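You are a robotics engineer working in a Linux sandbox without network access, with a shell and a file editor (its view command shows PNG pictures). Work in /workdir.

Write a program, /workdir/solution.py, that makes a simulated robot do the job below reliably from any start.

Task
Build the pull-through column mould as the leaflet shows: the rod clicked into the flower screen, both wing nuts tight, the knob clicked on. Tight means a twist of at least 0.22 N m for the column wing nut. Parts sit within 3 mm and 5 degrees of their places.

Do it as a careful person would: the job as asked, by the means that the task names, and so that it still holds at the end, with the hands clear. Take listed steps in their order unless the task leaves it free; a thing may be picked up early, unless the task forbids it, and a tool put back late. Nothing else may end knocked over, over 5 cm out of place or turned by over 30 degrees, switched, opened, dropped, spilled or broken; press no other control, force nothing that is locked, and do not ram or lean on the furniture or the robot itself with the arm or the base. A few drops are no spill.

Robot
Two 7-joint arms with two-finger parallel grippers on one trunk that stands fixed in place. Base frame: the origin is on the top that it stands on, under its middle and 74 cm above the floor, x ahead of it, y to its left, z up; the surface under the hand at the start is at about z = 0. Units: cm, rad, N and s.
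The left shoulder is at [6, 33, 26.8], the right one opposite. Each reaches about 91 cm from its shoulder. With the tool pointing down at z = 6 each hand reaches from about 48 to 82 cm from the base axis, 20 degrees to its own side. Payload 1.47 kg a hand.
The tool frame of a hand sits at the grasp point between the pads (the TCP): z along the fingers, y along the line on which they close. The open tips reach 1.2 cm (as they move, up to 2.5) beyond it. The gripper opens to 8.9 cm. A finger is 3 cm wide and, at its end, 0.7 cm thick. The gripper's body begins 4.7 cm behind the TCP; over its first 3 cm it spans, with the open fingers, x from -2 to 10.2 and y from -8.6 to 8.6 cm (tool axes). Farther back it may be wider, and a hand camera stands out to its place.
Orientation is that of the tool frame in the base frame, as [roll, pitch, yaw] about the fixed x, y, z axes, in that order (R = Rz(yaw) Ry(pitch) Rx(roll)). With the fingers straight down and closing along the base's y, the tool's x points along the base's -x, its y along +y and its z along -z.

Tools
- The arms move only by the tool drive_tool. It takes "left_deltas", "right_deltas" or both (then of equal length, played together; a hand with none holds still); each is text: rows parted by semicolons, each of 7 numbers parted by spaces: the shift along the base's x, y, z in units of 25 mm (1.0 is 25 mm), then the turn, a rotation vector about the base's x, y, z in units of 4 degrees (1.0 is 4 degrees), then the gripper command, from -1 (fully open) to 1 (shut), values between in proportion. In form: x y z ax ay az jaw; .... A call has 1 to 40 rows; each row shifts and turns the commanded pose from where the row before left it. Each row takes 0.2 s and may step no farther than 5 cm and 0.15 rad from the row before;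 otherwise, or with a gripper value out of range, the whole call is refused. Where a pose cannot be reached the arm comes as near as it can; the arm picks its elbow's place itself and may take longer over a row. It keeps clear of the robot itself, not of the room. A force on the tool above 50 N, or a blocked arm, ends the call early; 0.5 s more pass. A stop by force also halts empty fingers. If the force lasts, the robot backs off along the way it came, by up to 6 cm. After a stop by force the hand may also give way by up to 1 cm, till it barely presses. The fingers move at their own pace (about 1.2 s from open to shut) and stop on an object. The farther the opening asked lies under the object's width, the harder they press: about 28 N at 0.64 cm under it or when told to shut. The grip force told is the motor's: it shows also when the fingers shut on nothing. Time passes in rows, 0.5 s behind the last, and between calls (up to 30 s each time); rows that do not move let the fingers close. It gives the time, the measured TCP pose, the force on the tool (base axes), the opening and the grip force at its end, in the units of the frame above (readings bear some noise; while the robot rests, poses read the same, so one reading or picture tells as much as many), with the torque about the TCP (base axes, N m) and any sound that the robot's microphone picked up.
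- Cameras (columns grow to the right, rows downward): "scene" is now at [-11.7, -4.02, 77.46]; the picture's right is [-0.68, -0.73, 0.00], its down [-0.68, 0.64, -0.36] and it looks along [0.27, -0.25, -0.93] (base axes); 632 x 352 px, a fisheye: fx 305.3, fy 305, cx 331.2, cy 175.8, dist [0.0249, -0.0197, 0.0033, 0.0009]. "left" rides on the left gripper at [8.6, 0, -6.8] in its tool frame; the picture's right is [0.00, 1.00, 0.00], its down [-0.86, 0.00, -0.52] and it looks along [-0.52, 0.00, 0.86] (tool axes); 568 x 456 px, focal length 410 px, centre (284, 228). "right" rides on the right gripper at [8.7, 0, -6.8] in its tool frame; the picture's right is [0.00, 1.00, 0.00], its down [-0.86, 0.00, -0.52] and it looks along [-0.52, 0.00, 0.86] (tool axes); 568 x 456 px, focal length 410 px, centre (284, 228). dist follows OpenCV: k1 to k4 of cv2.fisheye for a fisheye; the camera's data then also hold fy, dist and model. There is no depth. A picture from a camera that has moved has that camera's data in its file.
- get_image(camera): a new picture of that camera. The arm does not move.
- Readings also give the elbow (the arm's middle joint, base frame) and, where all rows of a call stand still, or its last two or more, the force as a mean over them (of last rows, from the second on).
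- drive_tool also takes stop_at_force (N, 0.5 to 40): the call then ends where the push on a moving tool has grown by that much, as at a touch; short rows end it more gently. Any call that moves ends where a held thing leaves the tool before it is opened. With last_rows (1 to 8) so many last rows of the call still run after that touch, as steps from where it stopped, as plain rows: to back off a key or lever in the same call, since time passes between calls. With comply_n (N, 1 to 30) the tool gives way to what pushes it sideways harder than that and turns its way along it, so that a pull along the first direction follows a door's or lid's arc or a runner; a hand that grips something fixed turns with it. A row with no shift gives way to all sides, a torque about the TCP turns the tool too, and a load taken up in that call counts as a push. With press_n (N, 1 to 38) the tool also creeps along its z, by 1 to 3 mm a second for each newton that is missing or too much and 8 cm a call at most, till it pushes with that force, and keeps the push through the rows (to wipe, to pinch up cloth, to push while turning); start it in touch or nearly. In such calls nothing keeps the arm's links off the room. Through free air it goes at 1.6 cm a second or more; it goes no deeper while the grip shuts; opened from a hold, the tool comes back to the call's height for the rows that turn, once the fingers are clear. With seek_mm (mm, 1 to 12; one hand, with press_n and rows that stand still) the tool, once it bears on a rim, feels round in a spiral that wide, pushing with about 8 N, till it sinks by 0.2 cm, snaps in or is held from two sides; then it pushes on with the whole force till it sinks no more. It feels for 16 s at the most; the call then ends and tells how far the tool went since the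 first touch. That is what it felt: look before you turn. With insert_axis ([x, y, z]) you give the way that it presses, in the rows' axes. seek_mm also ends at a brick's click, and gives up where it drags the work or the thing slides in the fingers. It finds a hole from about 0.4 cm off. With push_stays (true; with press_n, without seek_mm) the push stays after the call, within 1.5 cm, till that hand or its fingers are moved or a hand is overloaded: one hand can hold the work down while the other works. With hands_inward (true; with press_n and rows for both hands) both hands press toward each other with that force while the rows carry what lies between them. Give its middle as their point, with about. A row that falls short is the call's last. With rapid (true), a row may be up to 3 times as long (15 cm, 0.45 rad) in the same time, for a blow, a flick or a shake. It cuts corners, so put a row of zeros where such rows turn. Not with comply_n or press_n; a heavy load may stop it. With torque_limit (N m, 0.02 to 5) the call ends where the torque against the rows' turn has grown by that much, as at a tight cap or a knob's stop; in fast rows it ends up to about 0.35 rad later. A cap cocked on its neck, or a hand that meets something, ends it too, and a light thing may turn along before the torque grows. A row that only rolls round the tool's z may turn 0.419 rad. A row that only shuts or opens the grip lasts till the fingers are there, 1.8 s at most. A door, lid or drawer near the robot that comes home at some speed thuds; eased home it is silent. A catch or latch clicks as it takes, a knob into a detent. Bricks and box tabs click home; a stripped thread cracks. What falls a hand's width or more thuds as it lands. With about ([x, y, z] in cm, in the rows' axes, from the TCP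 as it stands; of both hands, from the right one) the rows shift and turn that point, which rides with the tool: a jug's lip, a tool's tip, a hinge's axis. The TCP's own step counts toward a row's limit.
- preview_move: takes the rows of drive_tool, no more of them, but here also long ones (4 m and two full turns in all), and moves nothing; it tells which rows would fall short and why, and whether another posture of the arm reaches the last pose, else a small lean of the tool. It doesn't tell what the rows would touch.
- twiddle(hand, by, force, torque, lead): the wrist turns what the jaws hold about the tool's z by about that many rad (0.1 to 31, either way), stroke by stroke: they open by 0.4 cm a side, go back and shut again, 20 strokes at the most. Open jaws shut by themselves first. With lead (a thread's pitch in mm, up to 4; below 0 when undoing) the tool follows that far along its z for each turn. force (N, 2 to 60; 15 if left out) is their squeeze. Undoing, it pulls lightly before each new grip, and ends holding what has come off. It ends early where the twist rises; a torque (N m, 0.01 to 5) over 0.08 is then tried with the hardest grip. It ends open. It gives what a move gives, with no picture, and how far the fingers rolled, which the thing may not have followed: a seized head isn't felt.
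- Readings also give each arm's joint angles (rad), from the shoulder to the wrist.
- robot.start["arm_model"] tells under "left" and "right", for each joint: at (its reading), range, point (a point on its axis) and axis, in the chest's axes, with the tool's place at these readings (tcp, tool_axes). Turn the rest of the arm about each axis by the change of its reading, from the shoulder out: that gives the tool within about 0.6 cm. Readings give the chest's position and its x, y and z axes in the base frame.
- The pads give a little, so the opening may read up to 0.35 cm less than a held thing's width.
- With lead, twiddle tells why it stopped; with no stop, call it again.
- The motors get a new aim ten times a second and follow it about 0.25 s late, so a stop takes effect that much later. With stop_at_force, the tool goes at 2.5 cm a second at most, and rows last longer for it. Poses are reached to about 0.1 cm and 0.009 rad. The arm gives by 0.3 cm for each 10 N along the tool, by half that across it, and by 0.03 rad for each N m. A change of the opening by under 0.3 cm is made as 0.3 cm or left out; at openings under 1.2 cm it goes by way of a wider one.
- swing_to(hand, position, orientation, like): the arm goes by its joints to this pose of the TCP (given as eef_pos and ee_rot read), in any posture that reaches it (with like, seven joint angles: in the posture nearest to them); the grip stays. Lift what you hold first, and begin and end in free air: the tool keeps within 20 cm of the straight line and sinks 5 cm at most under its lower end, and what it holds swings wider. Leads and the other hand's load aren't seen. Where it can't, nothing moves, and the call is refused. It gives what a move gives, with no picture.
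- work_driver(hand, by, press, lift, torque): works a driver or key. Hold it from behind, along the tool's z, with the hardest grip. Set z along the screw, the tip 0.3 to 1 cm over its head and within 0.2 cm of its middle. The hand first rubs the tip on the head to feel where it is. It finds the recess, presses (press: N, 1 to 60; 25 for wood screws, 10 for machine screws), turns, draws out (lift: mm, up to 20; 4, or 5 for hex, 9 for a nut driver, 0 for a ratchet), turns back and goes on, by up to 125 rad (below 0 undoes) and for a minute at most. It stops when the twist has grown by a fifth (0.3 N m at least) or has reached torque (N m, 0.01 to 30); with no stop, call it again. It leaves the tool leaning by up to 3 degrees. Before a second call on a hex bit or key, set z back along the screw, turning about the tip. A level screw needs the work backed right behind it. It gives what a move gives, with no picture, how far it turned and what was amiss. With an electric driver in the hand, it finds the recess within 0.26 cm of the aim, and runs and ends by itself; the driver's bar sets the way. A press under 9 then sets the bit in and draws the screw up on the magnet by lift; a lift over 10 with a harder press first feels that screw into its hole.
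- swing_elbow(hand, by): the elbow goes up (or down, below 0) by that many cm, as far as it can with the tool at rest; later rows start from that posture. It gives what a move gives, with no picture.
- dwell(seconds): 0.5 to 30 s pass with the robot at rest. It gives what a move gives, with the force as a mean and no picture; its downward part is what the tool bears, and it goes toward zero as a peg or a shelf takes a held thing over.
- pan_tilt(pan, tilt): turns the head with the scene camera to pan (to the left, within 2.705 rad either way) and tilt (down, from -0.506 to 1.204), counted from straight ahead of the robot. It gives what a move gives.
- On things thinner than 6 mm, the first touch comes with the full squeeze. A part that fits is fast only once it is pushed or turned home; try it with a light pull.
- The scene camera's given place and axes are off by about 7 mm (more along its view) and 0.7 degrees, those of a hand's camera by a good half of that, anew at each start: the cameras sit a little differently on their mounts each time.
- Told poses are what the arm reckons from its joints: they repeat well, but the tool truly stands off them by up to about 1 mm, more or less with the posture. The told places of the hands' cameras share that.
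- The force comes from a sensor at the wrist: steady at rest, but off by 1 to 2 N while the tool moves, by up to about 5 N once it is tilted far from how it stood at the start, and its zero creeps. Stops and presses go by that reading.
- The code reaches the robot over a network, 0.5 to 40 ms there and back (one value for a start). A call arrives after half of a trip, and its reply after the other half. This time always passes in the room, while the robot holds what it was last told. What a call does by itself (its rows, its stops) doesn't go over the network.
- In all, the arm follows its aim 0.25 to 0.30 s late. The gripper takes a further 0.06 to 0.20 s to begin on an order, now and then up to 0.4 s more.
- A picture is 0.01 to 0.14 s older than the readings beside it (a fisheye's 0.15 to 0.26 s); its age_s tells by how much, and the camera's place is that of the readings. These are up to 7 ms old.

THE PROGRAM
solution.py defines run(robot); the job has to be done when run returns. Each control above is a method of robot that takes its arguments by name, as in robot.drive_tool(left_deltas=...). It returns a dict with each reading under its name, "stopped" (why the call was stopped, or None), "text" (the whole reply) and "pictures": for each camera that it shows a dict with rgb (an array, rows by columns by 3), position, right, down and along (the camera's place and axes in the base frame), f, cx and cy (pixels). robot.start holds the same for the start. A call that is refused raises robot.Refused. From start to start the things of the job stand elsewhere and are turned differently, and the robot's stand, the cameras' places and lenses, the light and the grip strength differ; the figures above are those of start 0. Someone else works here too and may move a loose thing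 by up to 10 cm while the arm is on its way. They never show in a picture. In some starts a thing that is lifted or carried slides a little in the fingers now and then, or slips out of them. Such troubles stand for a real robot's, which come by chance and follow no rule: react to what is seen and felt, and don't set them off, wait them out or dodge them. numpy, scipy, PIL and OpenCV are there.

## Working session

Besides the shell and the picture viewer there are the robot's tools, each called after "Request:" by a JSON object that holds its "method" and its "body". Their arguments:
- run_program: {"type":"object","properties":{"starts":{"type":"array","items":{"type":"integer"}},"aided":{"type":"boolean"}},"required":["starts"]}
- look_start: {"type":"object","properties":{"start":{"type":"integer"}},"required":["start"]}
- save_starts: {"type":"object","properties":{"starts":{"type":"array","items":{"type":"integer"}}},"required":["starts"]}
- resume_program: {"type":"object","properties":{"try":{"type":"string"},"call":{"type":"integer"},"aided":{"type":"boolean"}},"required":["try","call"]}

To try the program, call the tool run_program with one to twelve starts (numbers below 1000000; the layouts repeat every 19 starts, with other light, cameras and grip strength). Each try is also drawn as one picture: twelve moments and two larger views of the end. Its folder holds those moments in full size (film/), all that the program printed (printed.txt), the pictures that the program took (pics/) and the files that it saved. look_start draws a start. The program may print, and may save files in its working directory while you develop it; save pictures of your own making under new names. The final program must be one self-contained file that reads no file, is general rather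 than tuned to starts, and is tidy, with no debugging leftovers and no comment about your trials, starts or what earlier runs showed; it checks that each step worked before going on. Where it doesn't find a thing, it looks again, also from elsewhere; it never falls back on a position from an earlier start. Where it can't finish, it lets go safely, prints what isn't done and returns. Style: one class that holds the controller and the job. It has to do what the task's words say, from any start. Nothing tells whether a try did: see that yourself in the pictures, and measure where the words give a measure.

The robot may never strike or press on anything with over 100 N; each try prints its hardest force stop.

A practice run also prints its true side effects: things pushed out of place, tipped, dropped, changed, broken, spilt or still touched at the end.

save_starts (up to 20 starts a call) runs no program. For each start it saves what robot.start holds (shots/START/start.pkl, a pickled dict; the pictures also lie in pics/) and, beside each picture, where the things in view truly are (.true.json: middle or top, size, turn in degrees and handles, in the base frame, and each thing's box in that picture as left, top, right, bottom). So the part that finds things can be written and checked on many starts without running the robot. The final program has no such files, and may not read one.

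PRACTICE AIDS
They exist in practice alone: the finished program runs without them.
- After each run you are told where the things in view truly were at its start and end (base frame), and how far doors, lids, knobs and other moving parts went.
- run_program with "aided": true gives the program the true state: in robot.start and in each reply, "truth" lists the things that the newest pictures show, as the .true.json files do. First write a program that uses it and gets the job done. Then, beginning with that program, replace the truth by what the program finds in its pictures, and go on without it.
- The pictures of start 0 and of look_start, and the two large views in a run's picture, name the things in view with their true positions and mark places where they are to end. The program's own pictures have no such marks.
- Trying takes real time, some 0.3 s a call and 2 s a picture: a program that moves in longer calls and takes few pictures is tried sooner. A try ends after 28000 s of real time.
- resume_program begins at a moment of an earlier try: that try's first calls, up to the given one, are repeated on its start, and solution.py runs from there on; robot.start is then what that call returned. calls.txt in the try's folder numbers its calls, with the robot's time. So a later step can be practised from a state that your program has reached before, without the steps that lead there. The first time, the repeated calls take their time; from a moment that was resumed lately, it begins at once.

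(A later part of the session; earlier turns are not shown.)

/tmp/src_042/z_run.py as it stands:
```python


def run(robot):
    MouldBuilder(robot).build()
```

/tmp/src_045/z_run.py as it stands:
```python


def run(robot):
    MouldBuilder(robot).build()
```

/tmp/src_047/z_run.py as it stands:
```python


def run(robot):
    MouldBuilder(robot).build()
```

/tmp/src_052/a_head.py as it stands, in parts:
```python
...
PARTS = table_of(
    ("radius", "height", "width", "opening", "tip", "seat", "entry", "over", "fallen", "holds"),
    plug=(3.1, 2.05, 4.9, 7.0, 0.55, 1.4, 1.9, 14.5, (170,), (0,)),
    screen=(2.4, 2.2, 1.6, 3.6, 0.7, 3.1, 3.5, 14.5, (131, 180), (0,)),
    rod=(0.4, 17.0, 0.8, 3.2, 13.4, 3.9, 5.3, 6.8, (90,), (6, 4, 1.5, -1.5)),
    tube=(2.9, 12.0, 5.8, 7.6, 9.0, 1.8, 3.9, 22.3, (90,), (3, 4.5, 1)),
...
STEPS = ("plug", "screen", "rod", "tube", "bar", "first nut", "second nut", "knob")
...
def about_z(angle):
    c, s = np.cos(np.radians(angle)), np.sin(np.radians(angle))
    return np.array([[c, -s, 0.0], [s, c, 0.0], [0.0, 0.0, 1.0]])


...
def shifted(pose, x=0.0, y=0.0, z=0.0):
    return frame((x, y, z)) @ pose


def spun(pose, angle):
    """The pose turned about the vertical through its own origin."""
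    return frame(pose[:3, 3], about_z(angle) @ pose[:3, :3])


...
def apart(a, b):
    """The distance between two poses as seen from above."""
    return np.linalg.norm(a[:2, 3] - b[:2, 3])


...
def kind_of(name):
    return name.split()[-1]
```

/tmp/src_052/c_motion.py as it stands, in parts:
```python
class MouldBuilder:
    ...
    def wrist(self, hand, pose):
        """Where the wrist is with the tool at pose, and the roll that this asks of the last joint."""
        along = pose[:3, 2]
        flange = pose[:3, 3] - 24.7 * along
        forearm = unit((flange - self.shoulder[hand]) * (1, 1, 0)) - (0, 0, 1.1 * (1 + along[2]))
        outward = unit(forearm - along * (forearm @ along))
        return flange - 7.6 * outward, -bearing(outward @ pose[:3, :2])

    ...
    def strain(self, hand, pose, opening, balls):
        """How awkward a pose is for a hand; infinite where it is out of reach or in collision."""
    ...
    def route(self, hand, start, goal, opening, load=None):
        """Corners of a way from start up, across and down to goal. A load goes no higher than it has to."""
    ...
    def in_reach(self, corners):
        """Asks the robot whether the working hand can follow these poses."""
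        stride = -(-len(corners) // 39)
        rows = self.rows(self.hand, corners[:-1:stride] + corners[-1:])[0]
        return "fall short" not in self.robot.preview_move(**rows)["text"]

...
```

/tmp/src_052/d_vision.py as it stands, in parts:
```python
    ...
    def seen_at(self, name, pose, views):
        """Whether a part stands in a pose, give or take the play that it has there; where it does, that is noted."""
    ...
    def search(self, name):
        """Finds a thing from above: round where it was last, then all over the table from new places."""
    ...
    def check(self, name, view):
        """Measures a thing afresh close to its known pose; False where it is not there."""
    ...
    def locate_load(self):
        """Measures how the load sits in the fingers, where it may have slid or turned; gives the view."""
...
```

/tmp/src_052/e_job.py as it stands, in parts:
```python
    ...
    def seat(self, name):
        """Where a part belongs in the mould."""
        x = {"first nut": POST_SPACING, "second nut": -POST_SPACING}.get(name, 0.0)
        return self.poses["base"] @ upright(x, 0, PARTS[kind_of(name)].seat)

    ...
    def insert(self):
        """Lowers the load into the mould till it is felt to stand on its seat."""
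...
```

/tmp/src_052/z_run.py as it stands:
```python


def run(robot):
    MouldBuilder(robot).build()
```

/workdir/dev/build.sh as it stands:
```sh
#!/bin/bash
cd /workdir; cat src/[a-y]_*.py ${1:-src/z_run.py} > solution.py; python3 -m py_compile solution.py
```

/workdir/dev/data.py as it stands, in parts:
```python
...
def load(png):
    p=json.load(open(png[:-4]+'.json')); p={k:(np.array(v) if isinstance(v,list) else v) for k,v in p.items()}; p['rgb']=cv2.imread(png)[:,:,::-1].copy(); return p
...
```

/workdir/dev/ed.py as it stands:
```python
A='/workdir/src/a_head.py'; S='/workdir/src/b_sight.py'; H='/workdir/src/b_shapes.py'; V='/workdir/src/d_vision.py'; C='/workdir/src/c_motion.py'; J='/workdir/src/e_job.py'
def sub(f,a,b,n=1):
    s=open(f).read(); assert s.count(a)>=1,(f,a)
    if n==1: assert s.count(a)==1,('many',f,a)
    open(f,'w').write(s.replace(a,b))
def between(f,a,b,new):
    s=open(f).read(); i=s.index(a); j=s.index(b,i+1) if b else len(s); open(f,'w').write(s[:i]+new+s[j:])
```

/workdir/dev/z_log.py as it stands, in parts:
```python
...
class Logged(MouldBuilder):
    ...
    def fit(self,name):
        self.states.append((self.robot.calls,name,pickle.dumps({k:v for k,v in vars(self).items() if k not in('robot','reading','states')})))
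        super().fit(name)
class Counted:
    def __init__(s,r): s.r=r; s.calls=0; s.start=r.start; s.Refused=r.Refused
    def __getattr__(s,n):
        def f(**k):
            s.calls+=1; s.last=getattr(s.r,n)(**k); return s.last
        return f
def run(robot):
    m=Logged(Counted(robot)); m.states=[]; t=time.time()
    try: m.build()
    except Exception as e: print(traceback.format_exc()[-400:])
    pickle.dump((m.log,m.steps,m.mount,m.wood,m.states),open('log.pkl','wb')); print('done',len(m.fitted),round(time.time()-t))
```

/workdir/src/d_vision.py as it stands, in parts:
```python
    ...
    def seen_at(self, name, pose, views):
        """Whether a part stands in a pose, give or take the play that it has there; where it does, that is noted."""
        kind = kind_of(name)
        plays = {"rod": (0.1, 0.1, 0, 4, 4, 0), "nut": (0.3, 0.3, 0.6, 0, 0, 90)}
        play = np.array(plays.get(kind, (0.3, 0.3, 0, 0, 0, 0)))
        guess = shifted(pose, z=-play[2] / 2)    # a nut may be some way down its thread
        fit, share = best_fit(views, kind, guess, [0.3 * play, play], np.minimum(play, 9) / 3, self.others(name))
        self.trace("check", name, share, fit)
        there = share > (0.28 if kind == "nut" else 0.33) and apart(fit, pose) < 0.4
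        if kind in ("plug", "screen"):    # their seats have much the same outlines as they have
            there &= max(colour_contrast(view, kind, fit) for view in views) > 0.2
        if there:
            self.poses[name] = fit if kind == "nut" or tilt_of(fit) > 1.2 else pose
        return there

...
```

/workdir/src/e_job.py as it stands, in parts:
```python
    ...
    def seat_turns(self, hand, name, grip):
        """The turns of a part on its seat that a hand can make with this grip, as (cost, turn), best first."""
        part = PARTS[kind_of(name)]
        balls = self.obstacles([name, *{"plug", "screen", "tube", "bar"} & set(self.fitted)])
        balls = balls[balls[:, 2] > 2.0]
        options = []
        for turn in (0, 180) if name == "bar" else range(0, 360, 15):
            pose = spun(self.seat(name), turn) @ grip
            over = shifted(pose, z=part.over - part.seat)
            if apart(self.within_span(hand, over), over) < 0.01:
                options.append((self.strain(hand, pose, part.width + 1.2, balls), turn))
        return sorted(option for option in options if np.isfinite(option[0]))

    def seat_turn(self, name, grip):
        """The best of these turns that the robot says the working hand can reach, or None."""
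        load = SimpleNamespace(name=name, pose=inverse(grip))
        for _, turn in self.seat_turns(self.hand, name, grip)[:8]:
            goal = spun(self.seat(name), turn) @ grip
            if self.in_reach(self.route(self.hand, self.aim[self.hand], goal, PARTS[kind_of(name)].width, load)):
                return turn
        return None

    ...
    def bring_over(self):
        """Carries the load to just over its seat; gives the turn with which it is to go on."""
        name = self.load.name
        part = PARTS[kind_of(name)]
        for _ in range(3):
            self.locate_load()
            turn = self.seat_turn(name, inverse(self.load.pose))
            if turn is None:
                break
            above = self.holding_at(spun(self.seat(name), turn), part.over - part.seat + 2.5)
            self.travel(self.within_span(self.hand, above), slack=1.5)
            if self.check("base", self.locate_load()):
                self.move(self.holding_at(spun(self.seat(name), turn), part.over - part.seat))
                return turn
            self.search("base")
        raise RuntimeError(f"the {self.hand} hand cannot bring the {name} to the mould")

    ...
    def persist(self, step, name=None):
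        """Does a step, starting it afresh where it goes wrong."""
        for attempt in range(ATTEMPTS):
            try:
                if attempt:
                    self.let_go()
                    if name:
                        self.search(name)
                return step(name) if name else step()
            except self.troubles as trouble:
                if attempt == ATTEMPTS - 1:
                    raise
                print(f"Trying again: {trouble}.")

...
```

View /workdir/runs/052_start156/film.png

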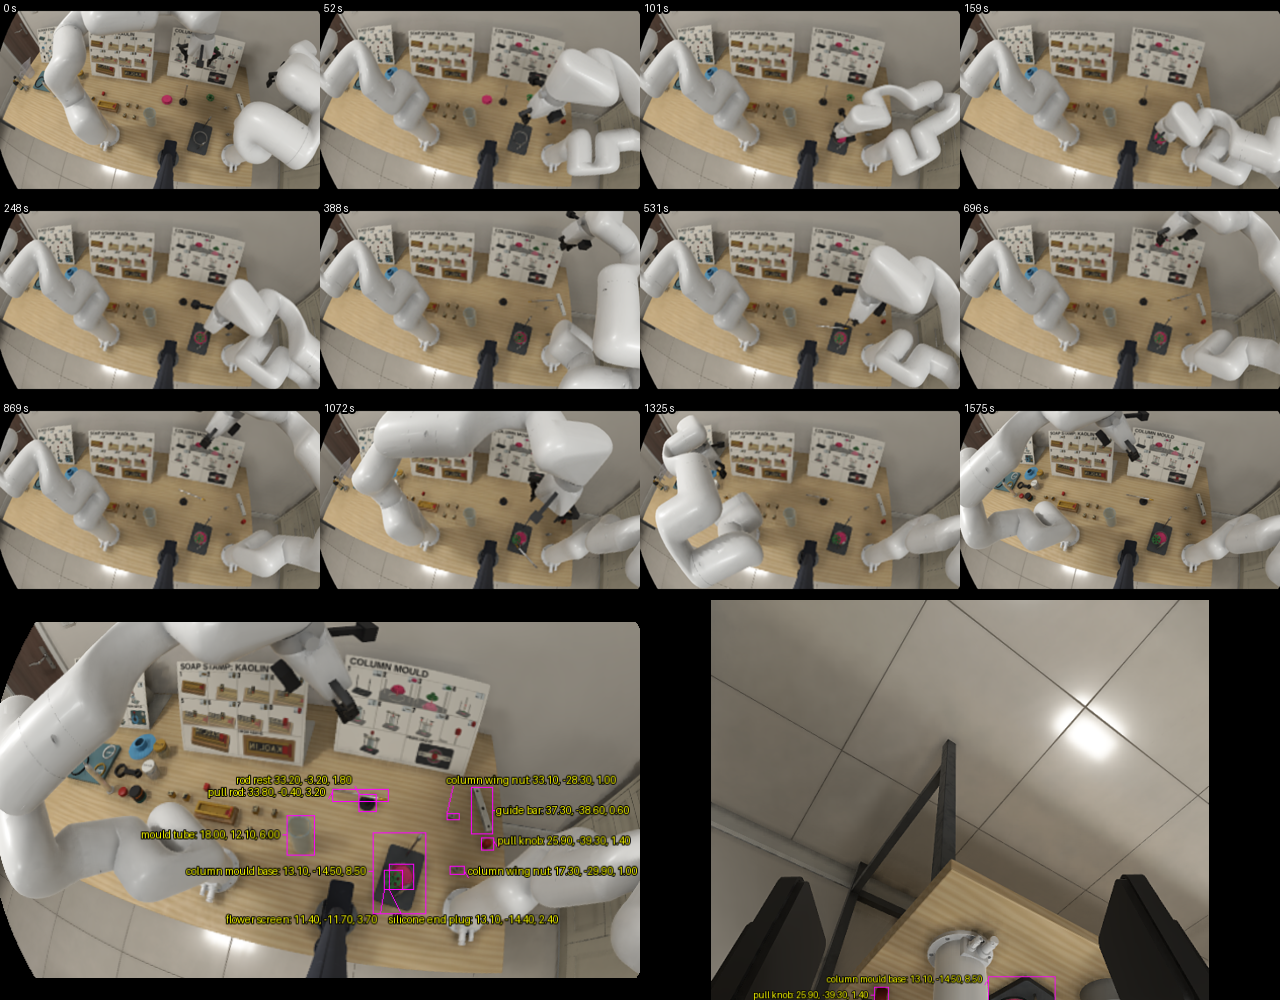

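```bash
cd /workdir && awk '$2>60 && $2<420 {printf "%s:%.1f%s ", $1, $2-p, ($4=="drive_tool"?"":"("substr($4,1,7)")"); } {p=$2}' runs/052_start156/calls.txt | fold -w 200; echo; ls runs/052_start156/pics/*.png | head -70 | xargs -n1 basename | tr '\n' ' '; cat dev/mont.py
```

```text
41:0.7 42:0.0(get_ima) 43:3.4 44:1.2(swing_e) 45:0.7 46:0.0(get_ima) 47:5.3(preview) 48:0.0(preview) 49:1.4 50:4.1 51:3.0 52:0.7 53:0.0(get_ima) 54:0.9 55:1.3 56:0.8 57:0.7 58:0.1(get_ima) 59:1.9 60:1
.6 61:0.7 62:0.1(get_ima) 63:0.1(preview) 64:3.5 65:1.1 66:0.8 67:0.0(get_ima) 68:1.0 69:6.1 70:0.8 71:0.0(get_ima) 72:1.1 73:0.8 74:0.7 75:0.8 76:0.7 77:1.9 78:1.2 79:1.1 80:0.8 81:1.1 82:1.1 83:0.7 
84:0.1(get_ima) 85:3.0 86:1.5(swing_e) 87:2.6(swing_t) 88:0.1(preview) 89:0.0(preview) 90:2.1 91:3.4 92:0.8 93:0.0(get_ima) 94:0.8 95:1.6 96:0.7 97:0.8 98:0.7 99:0.1(get_ima) 100:1.4 101:1.6 102:0.7 1
03:0.0(get_ima) 104:0.1(preview) 105:4.4 106:2.0 107:0.7 108:0.0(get_ima) 109:1.0 110:4.6 111:0.7 112:0.1(get_ima) 113:1.0 114:0.8 115:0.7 116:2.2 117:0.7 118:1.6 119:0.7 120:0.1(get_ima) 121:1.0 122:
1.0 123:0.7 124:0.8 125:2.1 126:0.8 127:1.5 128:0.7 129:0.1(get_ima) 130:1.1 131:0.8 132:0.7 133:0.8 134:0.7 135:1.8 136:1.6 137:1.5 138:1.0 139:0.7 140:0.1(get_ima) 141:0.2(preview) 142:0.1(preview) 
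143:0.7 144:4.6 145:0.8 146:0.7 147:0.0(get_ima) 148:1.0 149:2.3 150:0.7 151:0.8 152:0.8 153:0.7 154:0.8 155:0.7 156:0.0(get_ima) 157:1.8 158:1.5 159:0.8 160:0.0(get_ima) 161:0.1(preview) 162:4.4 163:
1.1(swing_e) 164:1.3 165:0.8 166:0.0(get_ima) 167:1.0 168:0.7 169:0.8 170:0.0(get_ima) 171:1.0 172:0.8 173:0.7 174:1.3 175:1.5 176:0.9 177:0.8 178:0.0(get_ima) 179:1.0 180:0.8 181:0.7 182:0.8 183:0.7 
184:1.3 185:1.5 186:0.9 187:0.8 188:0.0(get_ima) 189:1.0 190:0.8 191:1.3 192:1.5 193:0.9 194:0.8 195:0.0(get_ima) 196:1.1 197:0.7 198:0.8 199:0.7 200:0.8 201:1.4 202:1.5 203:0.9 204:0.8 205:0.0(get_im
a) 206:1.2 207:0.7 208:0.8 209:0.7 210:0.8 211:1.1 212:1.5 213:1.0 214:0.7 215:0.0(get_ima) 216:1.2 217:0.8 218:0.7 219:2.7 220:1.2 221:1.1 222:1.2 223:1.1 224:1.2 225:1.1 226:1.2 227:0.7 228:1.4 229:
1.1 230:0.8 231:0.0(get_ima) 232:1.7 233:1.7 234:4.2 235:1.6(swing_e) 236:1.8 237:0.7 238:0.1(get_ima) 239:3.7 240:0.8 241:0.8 242:0.0(get_ima) 243:3.8 244:1.2(swing_e) 245:0.8 246:0.8 247:0.0(get_ima
) 248:3.8 249:1.3(swing_e) 250:0.7 251:0.8 252:0.0(get_ima) 253:4.9 254:1.7 255:0.8 256:0.0(get_ima) 257:1.8 258:1.1(swing_e) 259:0.8 260:0.0(get_ima) 261:1.7 262:4.2 263:1.5(swing_e) 264:2.9 265:0.8 
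266:0.0(get_ima) 267:3.4 268:0.8 269:0.0(get_ima) 270:3.4 271:1.1(swing_e) 272:0.7 273:0.1(get_ima) 274:3.7 275:1.3(swing_e) 276:0.7 277:0.8 278:0.0(get_ima) 279:6.6 280:1.7 281:0.8 282:0.0(get_ima) 2
83:1.6 284:0.8 285:0.0(get_ima) 286:3.7(preview) 287:1.6 288:4.2 289:0.9 290:0.8 291:0.0(get_ima) 292:0.8 293:2.8 294:0.7 295:0.8 296:0.0(get_ima) 297:1.7 298:1.5 299:0.1(preview) 300:0.0(preview) 301
:4.6 302:1.3(swing_e) 303:2.9 304:1.2(swing_e) 305:1.0 306:5.1 307:1.1 308:1.0 309:1.7 310:1.8 311:4.2 312:1.4(swing_e) 313:0.7 314:1.8 315:0.7 316:0.1(get_ima) 317:1.6 318:0.7 319:0.0(get_ima) 320:2.
0 321:4.1 322:3.0 323:0.7 324:0.1(get_ima) 325:3.4 326:0.7 327:0.0(get_ima) 328:3.4 329:0.8 330:0.0(get_ima) 331:3.8 332:0.8 333:0.7 334:0.0(get_ima) 
000_left.png 000_right.png 000_scene.png 012_right.png 016_right.png 021_right.png 024_right.png 029_right.png 032_right.png 040_right.png 045_right.png 051_right.png 056_right.png 065_right.png 071_right.png 076_right.png 082_right.png 087_right.png 1001_right.png 1014_left.png 1018_left.png 1023_left.png 1028_left.png 102_right.png 1033_left.png 1036_left.png 1039_left.png 1042_left.png 1055_right.png 1058_right.png 1061_right.png 1064_right.png 1067_right.png 1070_right.png 1073_right.png 1076_right.png 1079_right.png 1082_right.png 1095_left.png 1099_left.png 1103_left.png 1108_left.png 1113_left.png 1116_left.png 1119_left.png 1122_left.png 112_right.png 1133_right.png 1136_right.png 1139_right.png 1142_right.png 1145_right.png 1149_right.png 1152_right.png 1155_right.png 1158_right.png 1161_right.png 1173_left.png 1176_left.png 1181_left.png 1186_left.png 1191_left.png 1194_left.png 1197_left.png 119_right.png 1201_left.png 1212_right.png 1215_right.png 1218_right.png 1221_right.png import sys,glob
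from PIL import Image, ImageDraw
# usage: mont.py cols scale rot files...
cols=int(sys.argv[1]); sc=float(sys.argv[2]); rot=int(sys.argv[3]); fs=sys.argv[4:]
ims=[Image.open(f).convert('RGB').rotate(rot,expand=True) for f in fs]
ims=[i.resize((int(i.width*sc),int(i.height*sc)),Image.LANCZOS) for i in ims]
w=max(i.width for i in ims); h=max(i.height for i in ims)
W=Image.new('RGB',(w*cols,h*((len(ims)+cols-1)//cols)))
for k,i in enumerate(ims):
    ImageDraw.Draw(i).text((2,2),fs[k].split('/')[-1],fill=(255,255,0))
    W.paste(i,(w*(k%cols),h*(k//cols)))
W.save('/workdir/dev/m.png')
```

```bash
cd /workdir && python3 dev/mont.py 4 0.7 0 $(ls runs/052_start156/pics/*_right.png | sort -t/ -k4 -n | sed -n '16,35p' | sed -n '1,2p;6,10p;14,16p;19,20p')
```

```text
(no output)
```

View /workdir/dev/m.png

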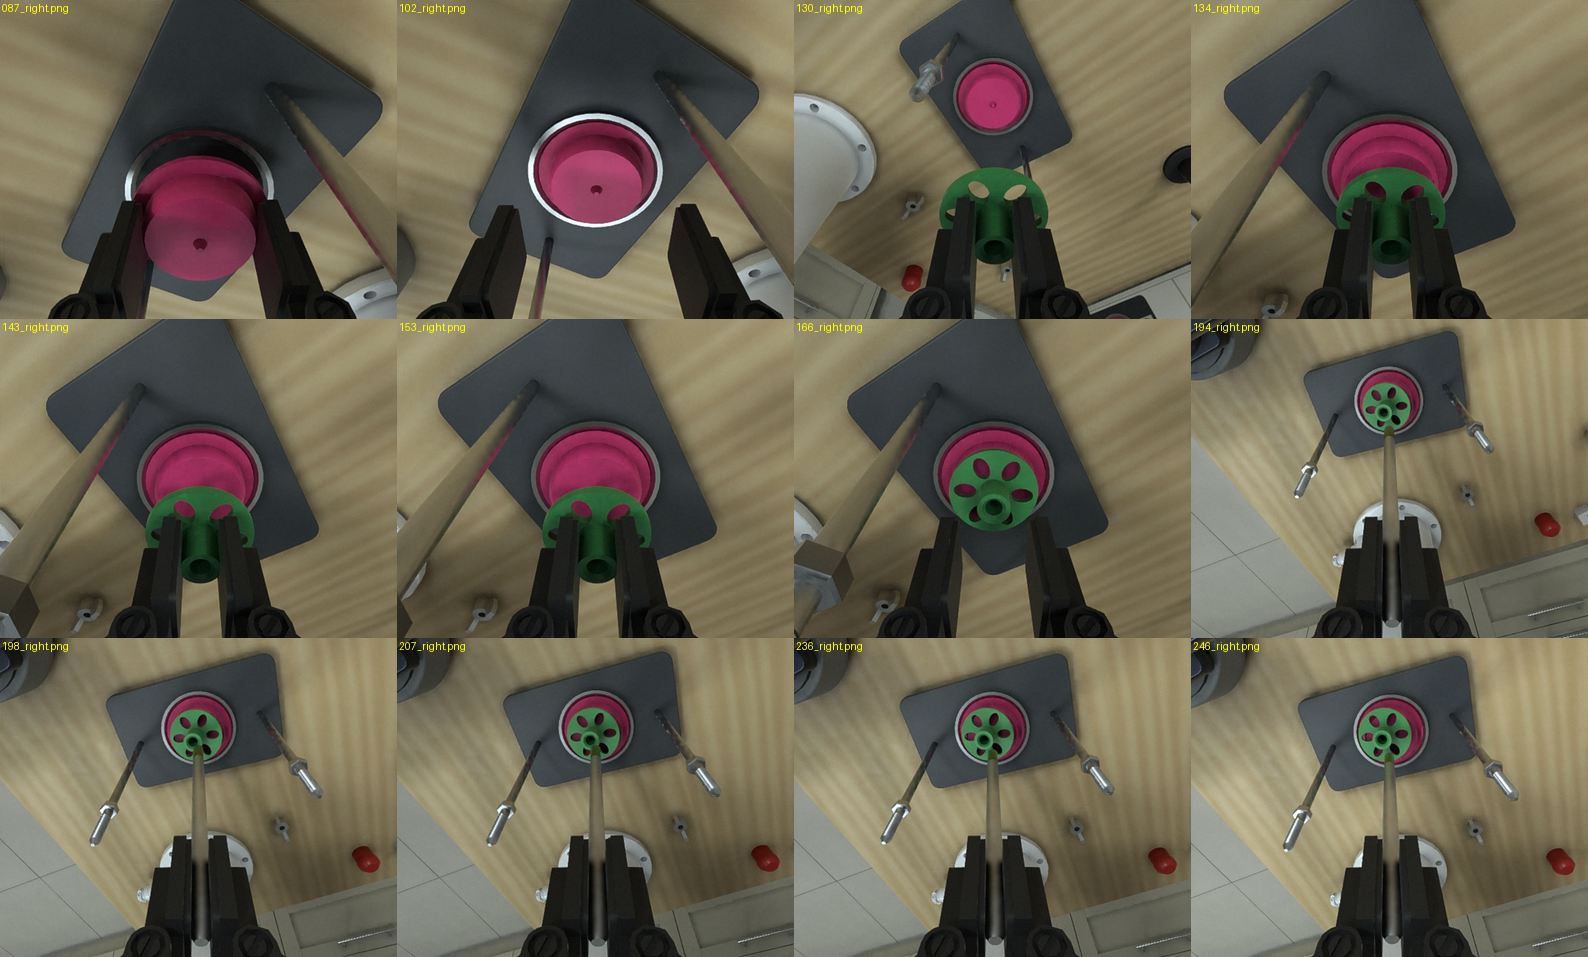

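```bash
cd /workdir && cat > solution.py <<'EOF'
def run(robot):
    s=robot.start
    print('\n'.join(l for l in s['text'].split('\n') if not l.startswith(('left','chest','head'))), s['stopped'])
EOF
```

```text
(no output)
```

Request:
{"method": "resume_program", "body": {"try": "052_start156", "call": 116}}

```text
start 156: the program ran to its end; ended at 154 s after 0 calls; force stops 0; side effects: cm screen is still touched; picture: runs/053_start156/film.png
truly, at the start (base frame, cm): column mould base middle [13.1, -14.5, 8.5], turned 170.0 degrees; silicone end plug middle [32.7, 6.2, 1.0], turned -44.0 degrees; flower screen middle [38.8, -18.8, 1.1], turned -66.0 degrees; mould tube middle [18.0, 12.1, 6.0], turned 114.0 degrees; guide bar middle [37.3, -38.6, 0.6], turned -165.0 degrees; pull rod middle [32.9, -3.1, 9.0], turned -114.0 degrees; column wing nut middle [33.1, -28.3, 1.0], turned 115.0 degrees; column wing nut middle [17.3, -29.9, 1.0], turned 95.0 degrees; rod rest middle [32.9, -3.1, 1.8], turned -114.0 degrees; column mould leaflet middle [58.6, -12.0, 13.3], turned -92.0 degrees; letter k block middle [18.3, 21.5, 1.2], turned 90.0 degrees; letter e block middle [24.8, 27.0, 1.2], turned -90.0 degrees
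truly, at the end (base frame, cm): column mould base middle [13.1, -14.5, 8.5], turned 170.0 degrees; silicone end plug middle [13.1, -14.6, 2.4], turned -84.0 degrees; flower screen middle [13.0, -14.6, 4.9], turned 45.0 degrees; mould tube middle [18.0, 12.1, 6.0], turned 114.0 degrees; guide bar middle [37.3, -38.6, 0.6], turned -165.0 degrees; pull rod middle [32.9, -3.1, 9.0], turned -114.0 degrees; column wing nut middle [17.3, -29.9, 1.0], turned 95.0 degrees; rod rest middle [32.9, -3.1, 1.8], turned -114.0 degrees; letter k block middle [18.3, 21.5, 1.2], turned 90.0 degrees; letter o block middle [18.3, 27.0, 1.2], turned -90.0 degrees; blender stand base middle [31.8, 99.8, 1.5], turned -90.0 degrees; letter e block middle [24.8, 27.0, 1.2], turned -90.0 degrees; column mould leaflet middle [58.6, -12.0, 13.3], turned -92.0 degrees
time: 154.1
right_eef_pos: [12.97, -14.59, 6.98]
right_ee_rot: [3.138, -0.007, 2.459]
right_force: [-0.2, 0.1, -0.5]
right_ft_torque: [-0.03, -0.04, 0.0]
right_width: 1.61
right_gripper_force: 27.6
right_joint angles: [0.949, -0.829, 0.421, 3.163, 0.438, 0.806, -1.527]
right_elbow: [-6.4, -46.7, 50.1]
right joints allow a turn about the tool's z of: [0.0, -1.571] None
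```

```bash
cd /workdir && dev/build.sh dev/z_log.py; for n in 134 143 153 166; do python3 -c "
import json;d=json.load(open('runs/052_start156/pics/${n}_right.json'));print(d['position'],d['along'])"; done
```

```text
[6.35, -9.21, 14.77] [0.3992, -0.3171, -0.8603]
[6.3, -9.22, 15.98] [0.3993, -0.3197, -0.8592]
[6.51, -9.19, 15.65] [0.4012, -0.3264, -0.8559]
[6.19, -9.0, 16.68] [0.4013, -0.3267, -0.8557]
```

```bash
cd /workdir && cat > solution.py <<'EOF'
def run(robot):
    def show(s): print(s['time'],s['right_eef_pos'],s['right_ee_rot'],s['right_force'],s['right_joint angles'],[l for l in s['text'].split('\n') if not l.startswith(('left','chest','head','right_','time'))], s['stopped'])
    show(robot.start)
    rows="; ".join(["0 0 -0.08 0 0 0 1"]*4)
    print(robot.preview_move(right_deltas=rows)['text'][:300])
    print(robot.preview_move(right_deltas="0 0 -0.6 0 0 0 1")['text'][:300])
    print(robot.preview_move(right_deltas="0 0 -1.2 0 0 0 1")['text'][:300])
    show(robot.drive_tool(right_deltas=rows,stop_at_force=5))
    show(robot.drive_tool(right_deltas=rows,stop_at_force=5))
    show(robot.drive_tool(right_deltas="; ".join(["0 0 0 0 0 0 1"]*8)))
    show(robot.drive_tool(right_deltas="; ".join(["0 0 0.16 0 0 0 1"]*4)))
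    show(robot.swing_elbow(hand='right',by=30.0))
    show(robot.drive_tool(right_deltas=rows,stop_at_force=5))
EOF
```

```text
(no output)
```

Request:
{"method": "resume_program", "body": {"try": "052_start156", "call": 115}}

```text
start 156: the program ran to its end; ended at 161 s after 9 calls; force stops 0; side effects: cm screen is still touched; picture: runs/054_start156/film.png
truly, at the start (base frame, cm): column mould base middle [13.1, -14.5, 8.5], turned 170.0 degrees; silicone end plug middle [32.7, 6.2, 1.0], turned -44.0 degrees; flower screen middle [38.8, -18.8, 1.1], turned -66.0 degrees; mould tube middle [18.0, 12.1, 6.0], turned 114.0 degrees; guide bar middle [37.3, -38.6, 0.6], turned -165.0 degrees; pull rod middle [32.9, -3.1, 9.0], turned -114.0 degrees; column wing nut middle [33.1, -28.3, 1.0], turned 115.0 degrees; column wing nut middle [17.3, -29.9, 1.0], turned 95.0 degrees; rod rest middle [32.9, -3.1, 1.8], turned -114.0 degrees; column mould leaflet middle [58.6, -12.0, 13.3], turned -92.0 degrees; letter k block middle [18.3, 21.5, 1.2], turned 90.0 degrees; letter e block middle [24.8, 27.0, 1.2], turned -90.0 degrees
truly, at the end (base frame, cm): column mould base middle [13.1, -14.5, 8.5], turned 170.0 degrees; silicone end plug middle [13.1, -14.6, 2.4], turned -84.0 degrees; flower screen middle [13.0, -14.6, 5.7], turned 45.0 degrees; mould tube middle [18.0, 12.1, 6.0], turned 114.0 degrees; guide bar middle [37.3, -38.6, 0.6], turned -165.0 degrees; pull rod middle [32.9, -3.1, 9.0], turned -114.0 degrees; column wing nut middle [17.3, -29.9, 1.0], turned 95.0 degrees; rod rest middle [32.9, -3.1, 1.8], turned -114.0 degrees; letter k block middle [18.3, 21.5, 1.2], turned 90.0 degrees; letter o block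 middle [18.3, 27.0, 1.2], turned -90.0 degrees; blender stand base middle [31.8, 99.8, 1.5], turned -90.0 degrees; letter e block middle [24.8, 27.0, 1.2], turned -90.0 degrees; column mould leaflet middle [58.6, -12.0, 13.3], turned -92.0 degrees
151.9 [12.96, -14.56, 7.16] [3.138, -0.007, 2.458] [0.2, -0.5, -0.2] [0.97, -0.833, 0.386, 3.161, 0.403, 0.808, -1.504] ["right joints allow a turn about the tool's z of: [0.175, -1.571]"] None
every row is in reach
right hand would fall short: row 1 (row 1: the arm would meet the robot's body; short by 1.4 cm and 0.0 rad; another posture of the arm reaches the last pose)
right hand would fall short: row 1 (row 1: the arm would meet the robot's body; short by 2.9 cm and 0.0 rad; another posture of the arm reaches the last pose)
153.3 [13.01, -14.56, 7.0] [3.138, -0.007, 2.459] [-0.4, 0.1, -0.3] [0.949, -0.829, 0.419, 3.163, 0.436, 0.806, -1.527] ["right joints allow a turn about the tool's z of: [0.0, -1.571]"] None
154.7 [13.01, -14.56, 7.0] [3.138, -0.007, 2.459] [-0.3, 0.0, -0.2] [0.949, -0.829, 0.419, 3.161, 0.436, 0.806, -1.527] ["right joints allow a turn about the tool's z of: [0.0, -1.571]"] None
156.8 [13.01, -14.56, 7.0] [3.138, -0.007, 2.459] [-0.2, 0.0, -0.4] [0.949, -0.829, 0.419, 3.161, 0.436, 0.806, -1.527] ["right joints allow a turn about the tool's z of: [0.0, -1.571]"] None
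158.2 [13.01, -14.57, 8.63] [3.136, -0.007, 2.457] [0.1, 0.2, -0.4] [0.941, -0.908, 0.398, 3.14, 0.407, 0.906, -1.522] ["right joints allow a turn about the tool's z of: [0.349, -2.618]"] None
159.2 [12.99, -14.56, 8.6] [3.138, -0.007, 2.459] [-0.3, -0.1, -0.3] [1.042, -0.883, 0.251, 3.147, 0.26, 0.874, -1.424] ['right hand out of reach, approached as far as the arm can: row 1'] None
160.5 [12.98, -14.62, 7.8] [3.138, -0.007, 2.459] [-0.1, -0.1, -0.2] [1.045, -0.85, 0.257, 3.161, 0.269, 0.827, -1.426] ["right joints allow a turn about the tool's z of: [0.873, -2.618]"] None
```

```bash
cd /workdir && dev/build.sh dev/z_log.py && cat > dev/t62.py <<'EOF'
# offsets of on-seat checks
from v1 import *
res={}
for r in sorted(sum([glob.glob(f'/workdir/runs/{p}*') for p in sys.argv[1:]],[])):
    try: steps=pickle.load(open(f'{r}/log.pkl','rb'))[1]
    except Exception: continue
    base=None
    for s in steps:
        for t in s.get('trace',[]):
            if t[0]=='check' and t[1]=='base' and t[2]>0.2: base=t[3]
            if t[0]=='check' and t[1] in('plug','screen','tube','bar','knob') and base is not None and apart(base,t[3])<1.5:
                res.setdefault(t[1],[]).append((round(apart(base,t[3]),2),round(t[2],2),r[-3:]))
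for k,v in res.items():
    v.sort(); print(k,len(v),'median',v[len(v)//2][0],[tuple(map(str,x)) for x in v[-5:]],'min share',sorted(float(x[1]) for x in v)[:3])
EOF
python3 dev/t62.py 04; sed -n '/^def best_fit/,/^def /p;/^def refine/,/^def /p' src/b_sight.py
```

```text
plug 36 median 0.05 [('0.07', '0.66', '124'), ('0.07', '0.69', '125'), ('0.1', '0.63', '106'), ('0.11', '0.7', 't46'), ('0.13', '0.61', 't56')] min share [0.43, 0.48, 0.52]
screen 36 median 0.04 [('0.06', '0.85', '109'), ('0.07', '0.79', 't56'), ('0.07', '0.81', '129'), ('0.08', '0.83', '132'), ('0.13', '0.81', '103')] min share [0.64, 0.67, 0.68]
tube 36 median 0.05 [('0.08', '0.78', '105'), ('0.09', '0.74', '131'), ('0.09', '0.78', 't46'), ('0.1', '0.73', '126'), ('0.14', '0.72', '128')] min share [0.65, 0.67, 0.68]
bar 36 median 0.06 [('0.09', '0.78', '124'), ('0.09', '0.79', '131'), ('0.09', '0.82', 't70'), ('0.11', '0.41', '126'), ('0.12', '0.68', 't44')] min share [0.41, 0.68, 0.68]
knob 36 median 0.06 [('0.12', '0.8', '133'), ('0.13', '0.72', '109'), ('0.13', '0.76', '131'), ('0.15', '0.75', '105'), ('0.15', '0.78', 't16')] min share [0.69, 0.69, 0.69]
def refine(views, kind, pose, spread, covers=(), pivot=np.eye(4)):
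    """Fits a pose to the edges close by; also gives the share of the thing's edges that were found."""
    total = np.zeros(6)
    for _ in range(4):
        rows = []
        for view in views:
            points, across, offsets, clarity = edge_offsets(view, kind, pose, [*view.covers, *covers])
            rows.append(np.c_[(pixel_rates(view, points, pose @ pivot) / across[:, None]).real, offsets, clarity])
        rows = np.vstack(rows)
        change = solve(rows[:, :6], rows[:, 6], rows[:, 7], np.array(spread, float), total)
        pose, total = pose @ pivot @ nudge(change) @ inverse(pivot), total + change
    return pose, np.sum(rows[:, 7] * (np.abs(rows[:, 6]) < 1.5)) / (len(rows) + 10)


def best_fit(views, kind, guess, reaches, spread, covers=(), pivot=np.eye(4)):
def best_fit(views, kind, guess, reaches, spread, covers=(), pivot=np.eye(4)):
    """The pose and edge share from the best of several searches; a later, wider one has to do clearly better."""
    best = None
    for reach in reaches:
        fit = refine(views, kind, match(views, kind, guess, reach, covers, pivot), spread, covers, pivot)
        if best is None or fit[1] > best[1] + 0.05:
            best = fit
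    return best


def silhouette(view, things):
```

```bash
cd /workdir && python3 - <<'EOF'
import sys; sys.path.insert(0,'dev')
from ed import *
sub(J,'''                options.append((self.strain(hand, pose, part.width + 1.2, balls), turn))
''','''                folded = np.linalg.norm(self.wrist(hand, pose)[0] - self.shoulder[hand]) < 14.0
                options.append((self.strain(hand, pose, part.width + 1.2, balls) + 4.0 * folded, turn))
''')
sub(J,'''        """The best of these turns that the robot says the working hand can reach, or None."""''',
'''        """The best of these turns that the robot says the working hand can reach with room to spare, or None."""''')
sub(J,'''            if self.in_reach(self.route(self.hand, self.aim[self.hand], goal, PARTS[kind_of(name)].width, load)):
''','''            way = self.route(self.hand, self.aim[self.hand], goal, PARTS[kind_of(name)].width, load)
            if self.in_reach(way + [shifted(goal, z=-2.0)]):
''')
sub(V,'''and apart(fit, pose) < 0.4
''','''and apart(fit, pose) < (0.22 if kind == "screen" else 0.4)
''')
sub(J,'''            self.check("base", self.locate_load())
            self.poses[name] = spun(self.seat(name), turn)
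''','''            view = self.locate_load()
            self.check("base", view)
            if name == "rod" and any(probe) and not self.seen_at("screen", self.poses["screen"], [view]):
                raise RuntimeError("the screen has shifted under the rod")
            self.poses[name] = spun(self.seat(name), turn)
''')
sub(J,'''                    if name:
                        self.search(name)
''','''                    if name:
                        self.search(name)
                    if name == "rod" and name not in self.fitted:    # it may have pushed the screen off its seat
                        self.search("screen")
                        self.fit("screen")
''')
log=open('dev/z_log.py').read()
log=log.replace('class Counted:','''    spoil=None
    def feel_down(self,place,probe,near,slack):
        if self.spoil and self.load.name=='screen':
            place=shifted(place,*about_z(np.random.rand()*360)[:2,0]*self.spoil[0]); slack=1.0; self.blind=self.spoil[1]; self.spoil=None
        return super().feel_down(place,probe,near,slack)
    blind=False
    def on_seat(self,name,views):
        there=super().on_seat(name,views)
        t=self.steps[-1]['trace'][-1]; print('seat',name,there,round(t[2],2),round(apart(t[3],self.seat(name)),2),self.hand,round(self.reading['time']))
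        if self.blind: self.blind=False; self.fitted=['plug','screen']; return True
        return there
class Counted:''').replace("m.states=[]; t=time.time()","""m.states=[]; t=time.time()
    global STEPS; STEPS=STEPS[:3]
    k=int(robot.start['pictures']['scene']['rgb'].astype(int).sum()); np.random.seed(k%1000)
    m.spoil=[None,(0.35,False),(0.35,True),(0.7,True)][k%4]; print('spoil',m.spoil)""")
open('/tmp/z_t.py','w').write(log)
EOF
dev/build.sh /tmp/z_t.py; awk 'length>120' src/*.py
```

```text
(no output)
```

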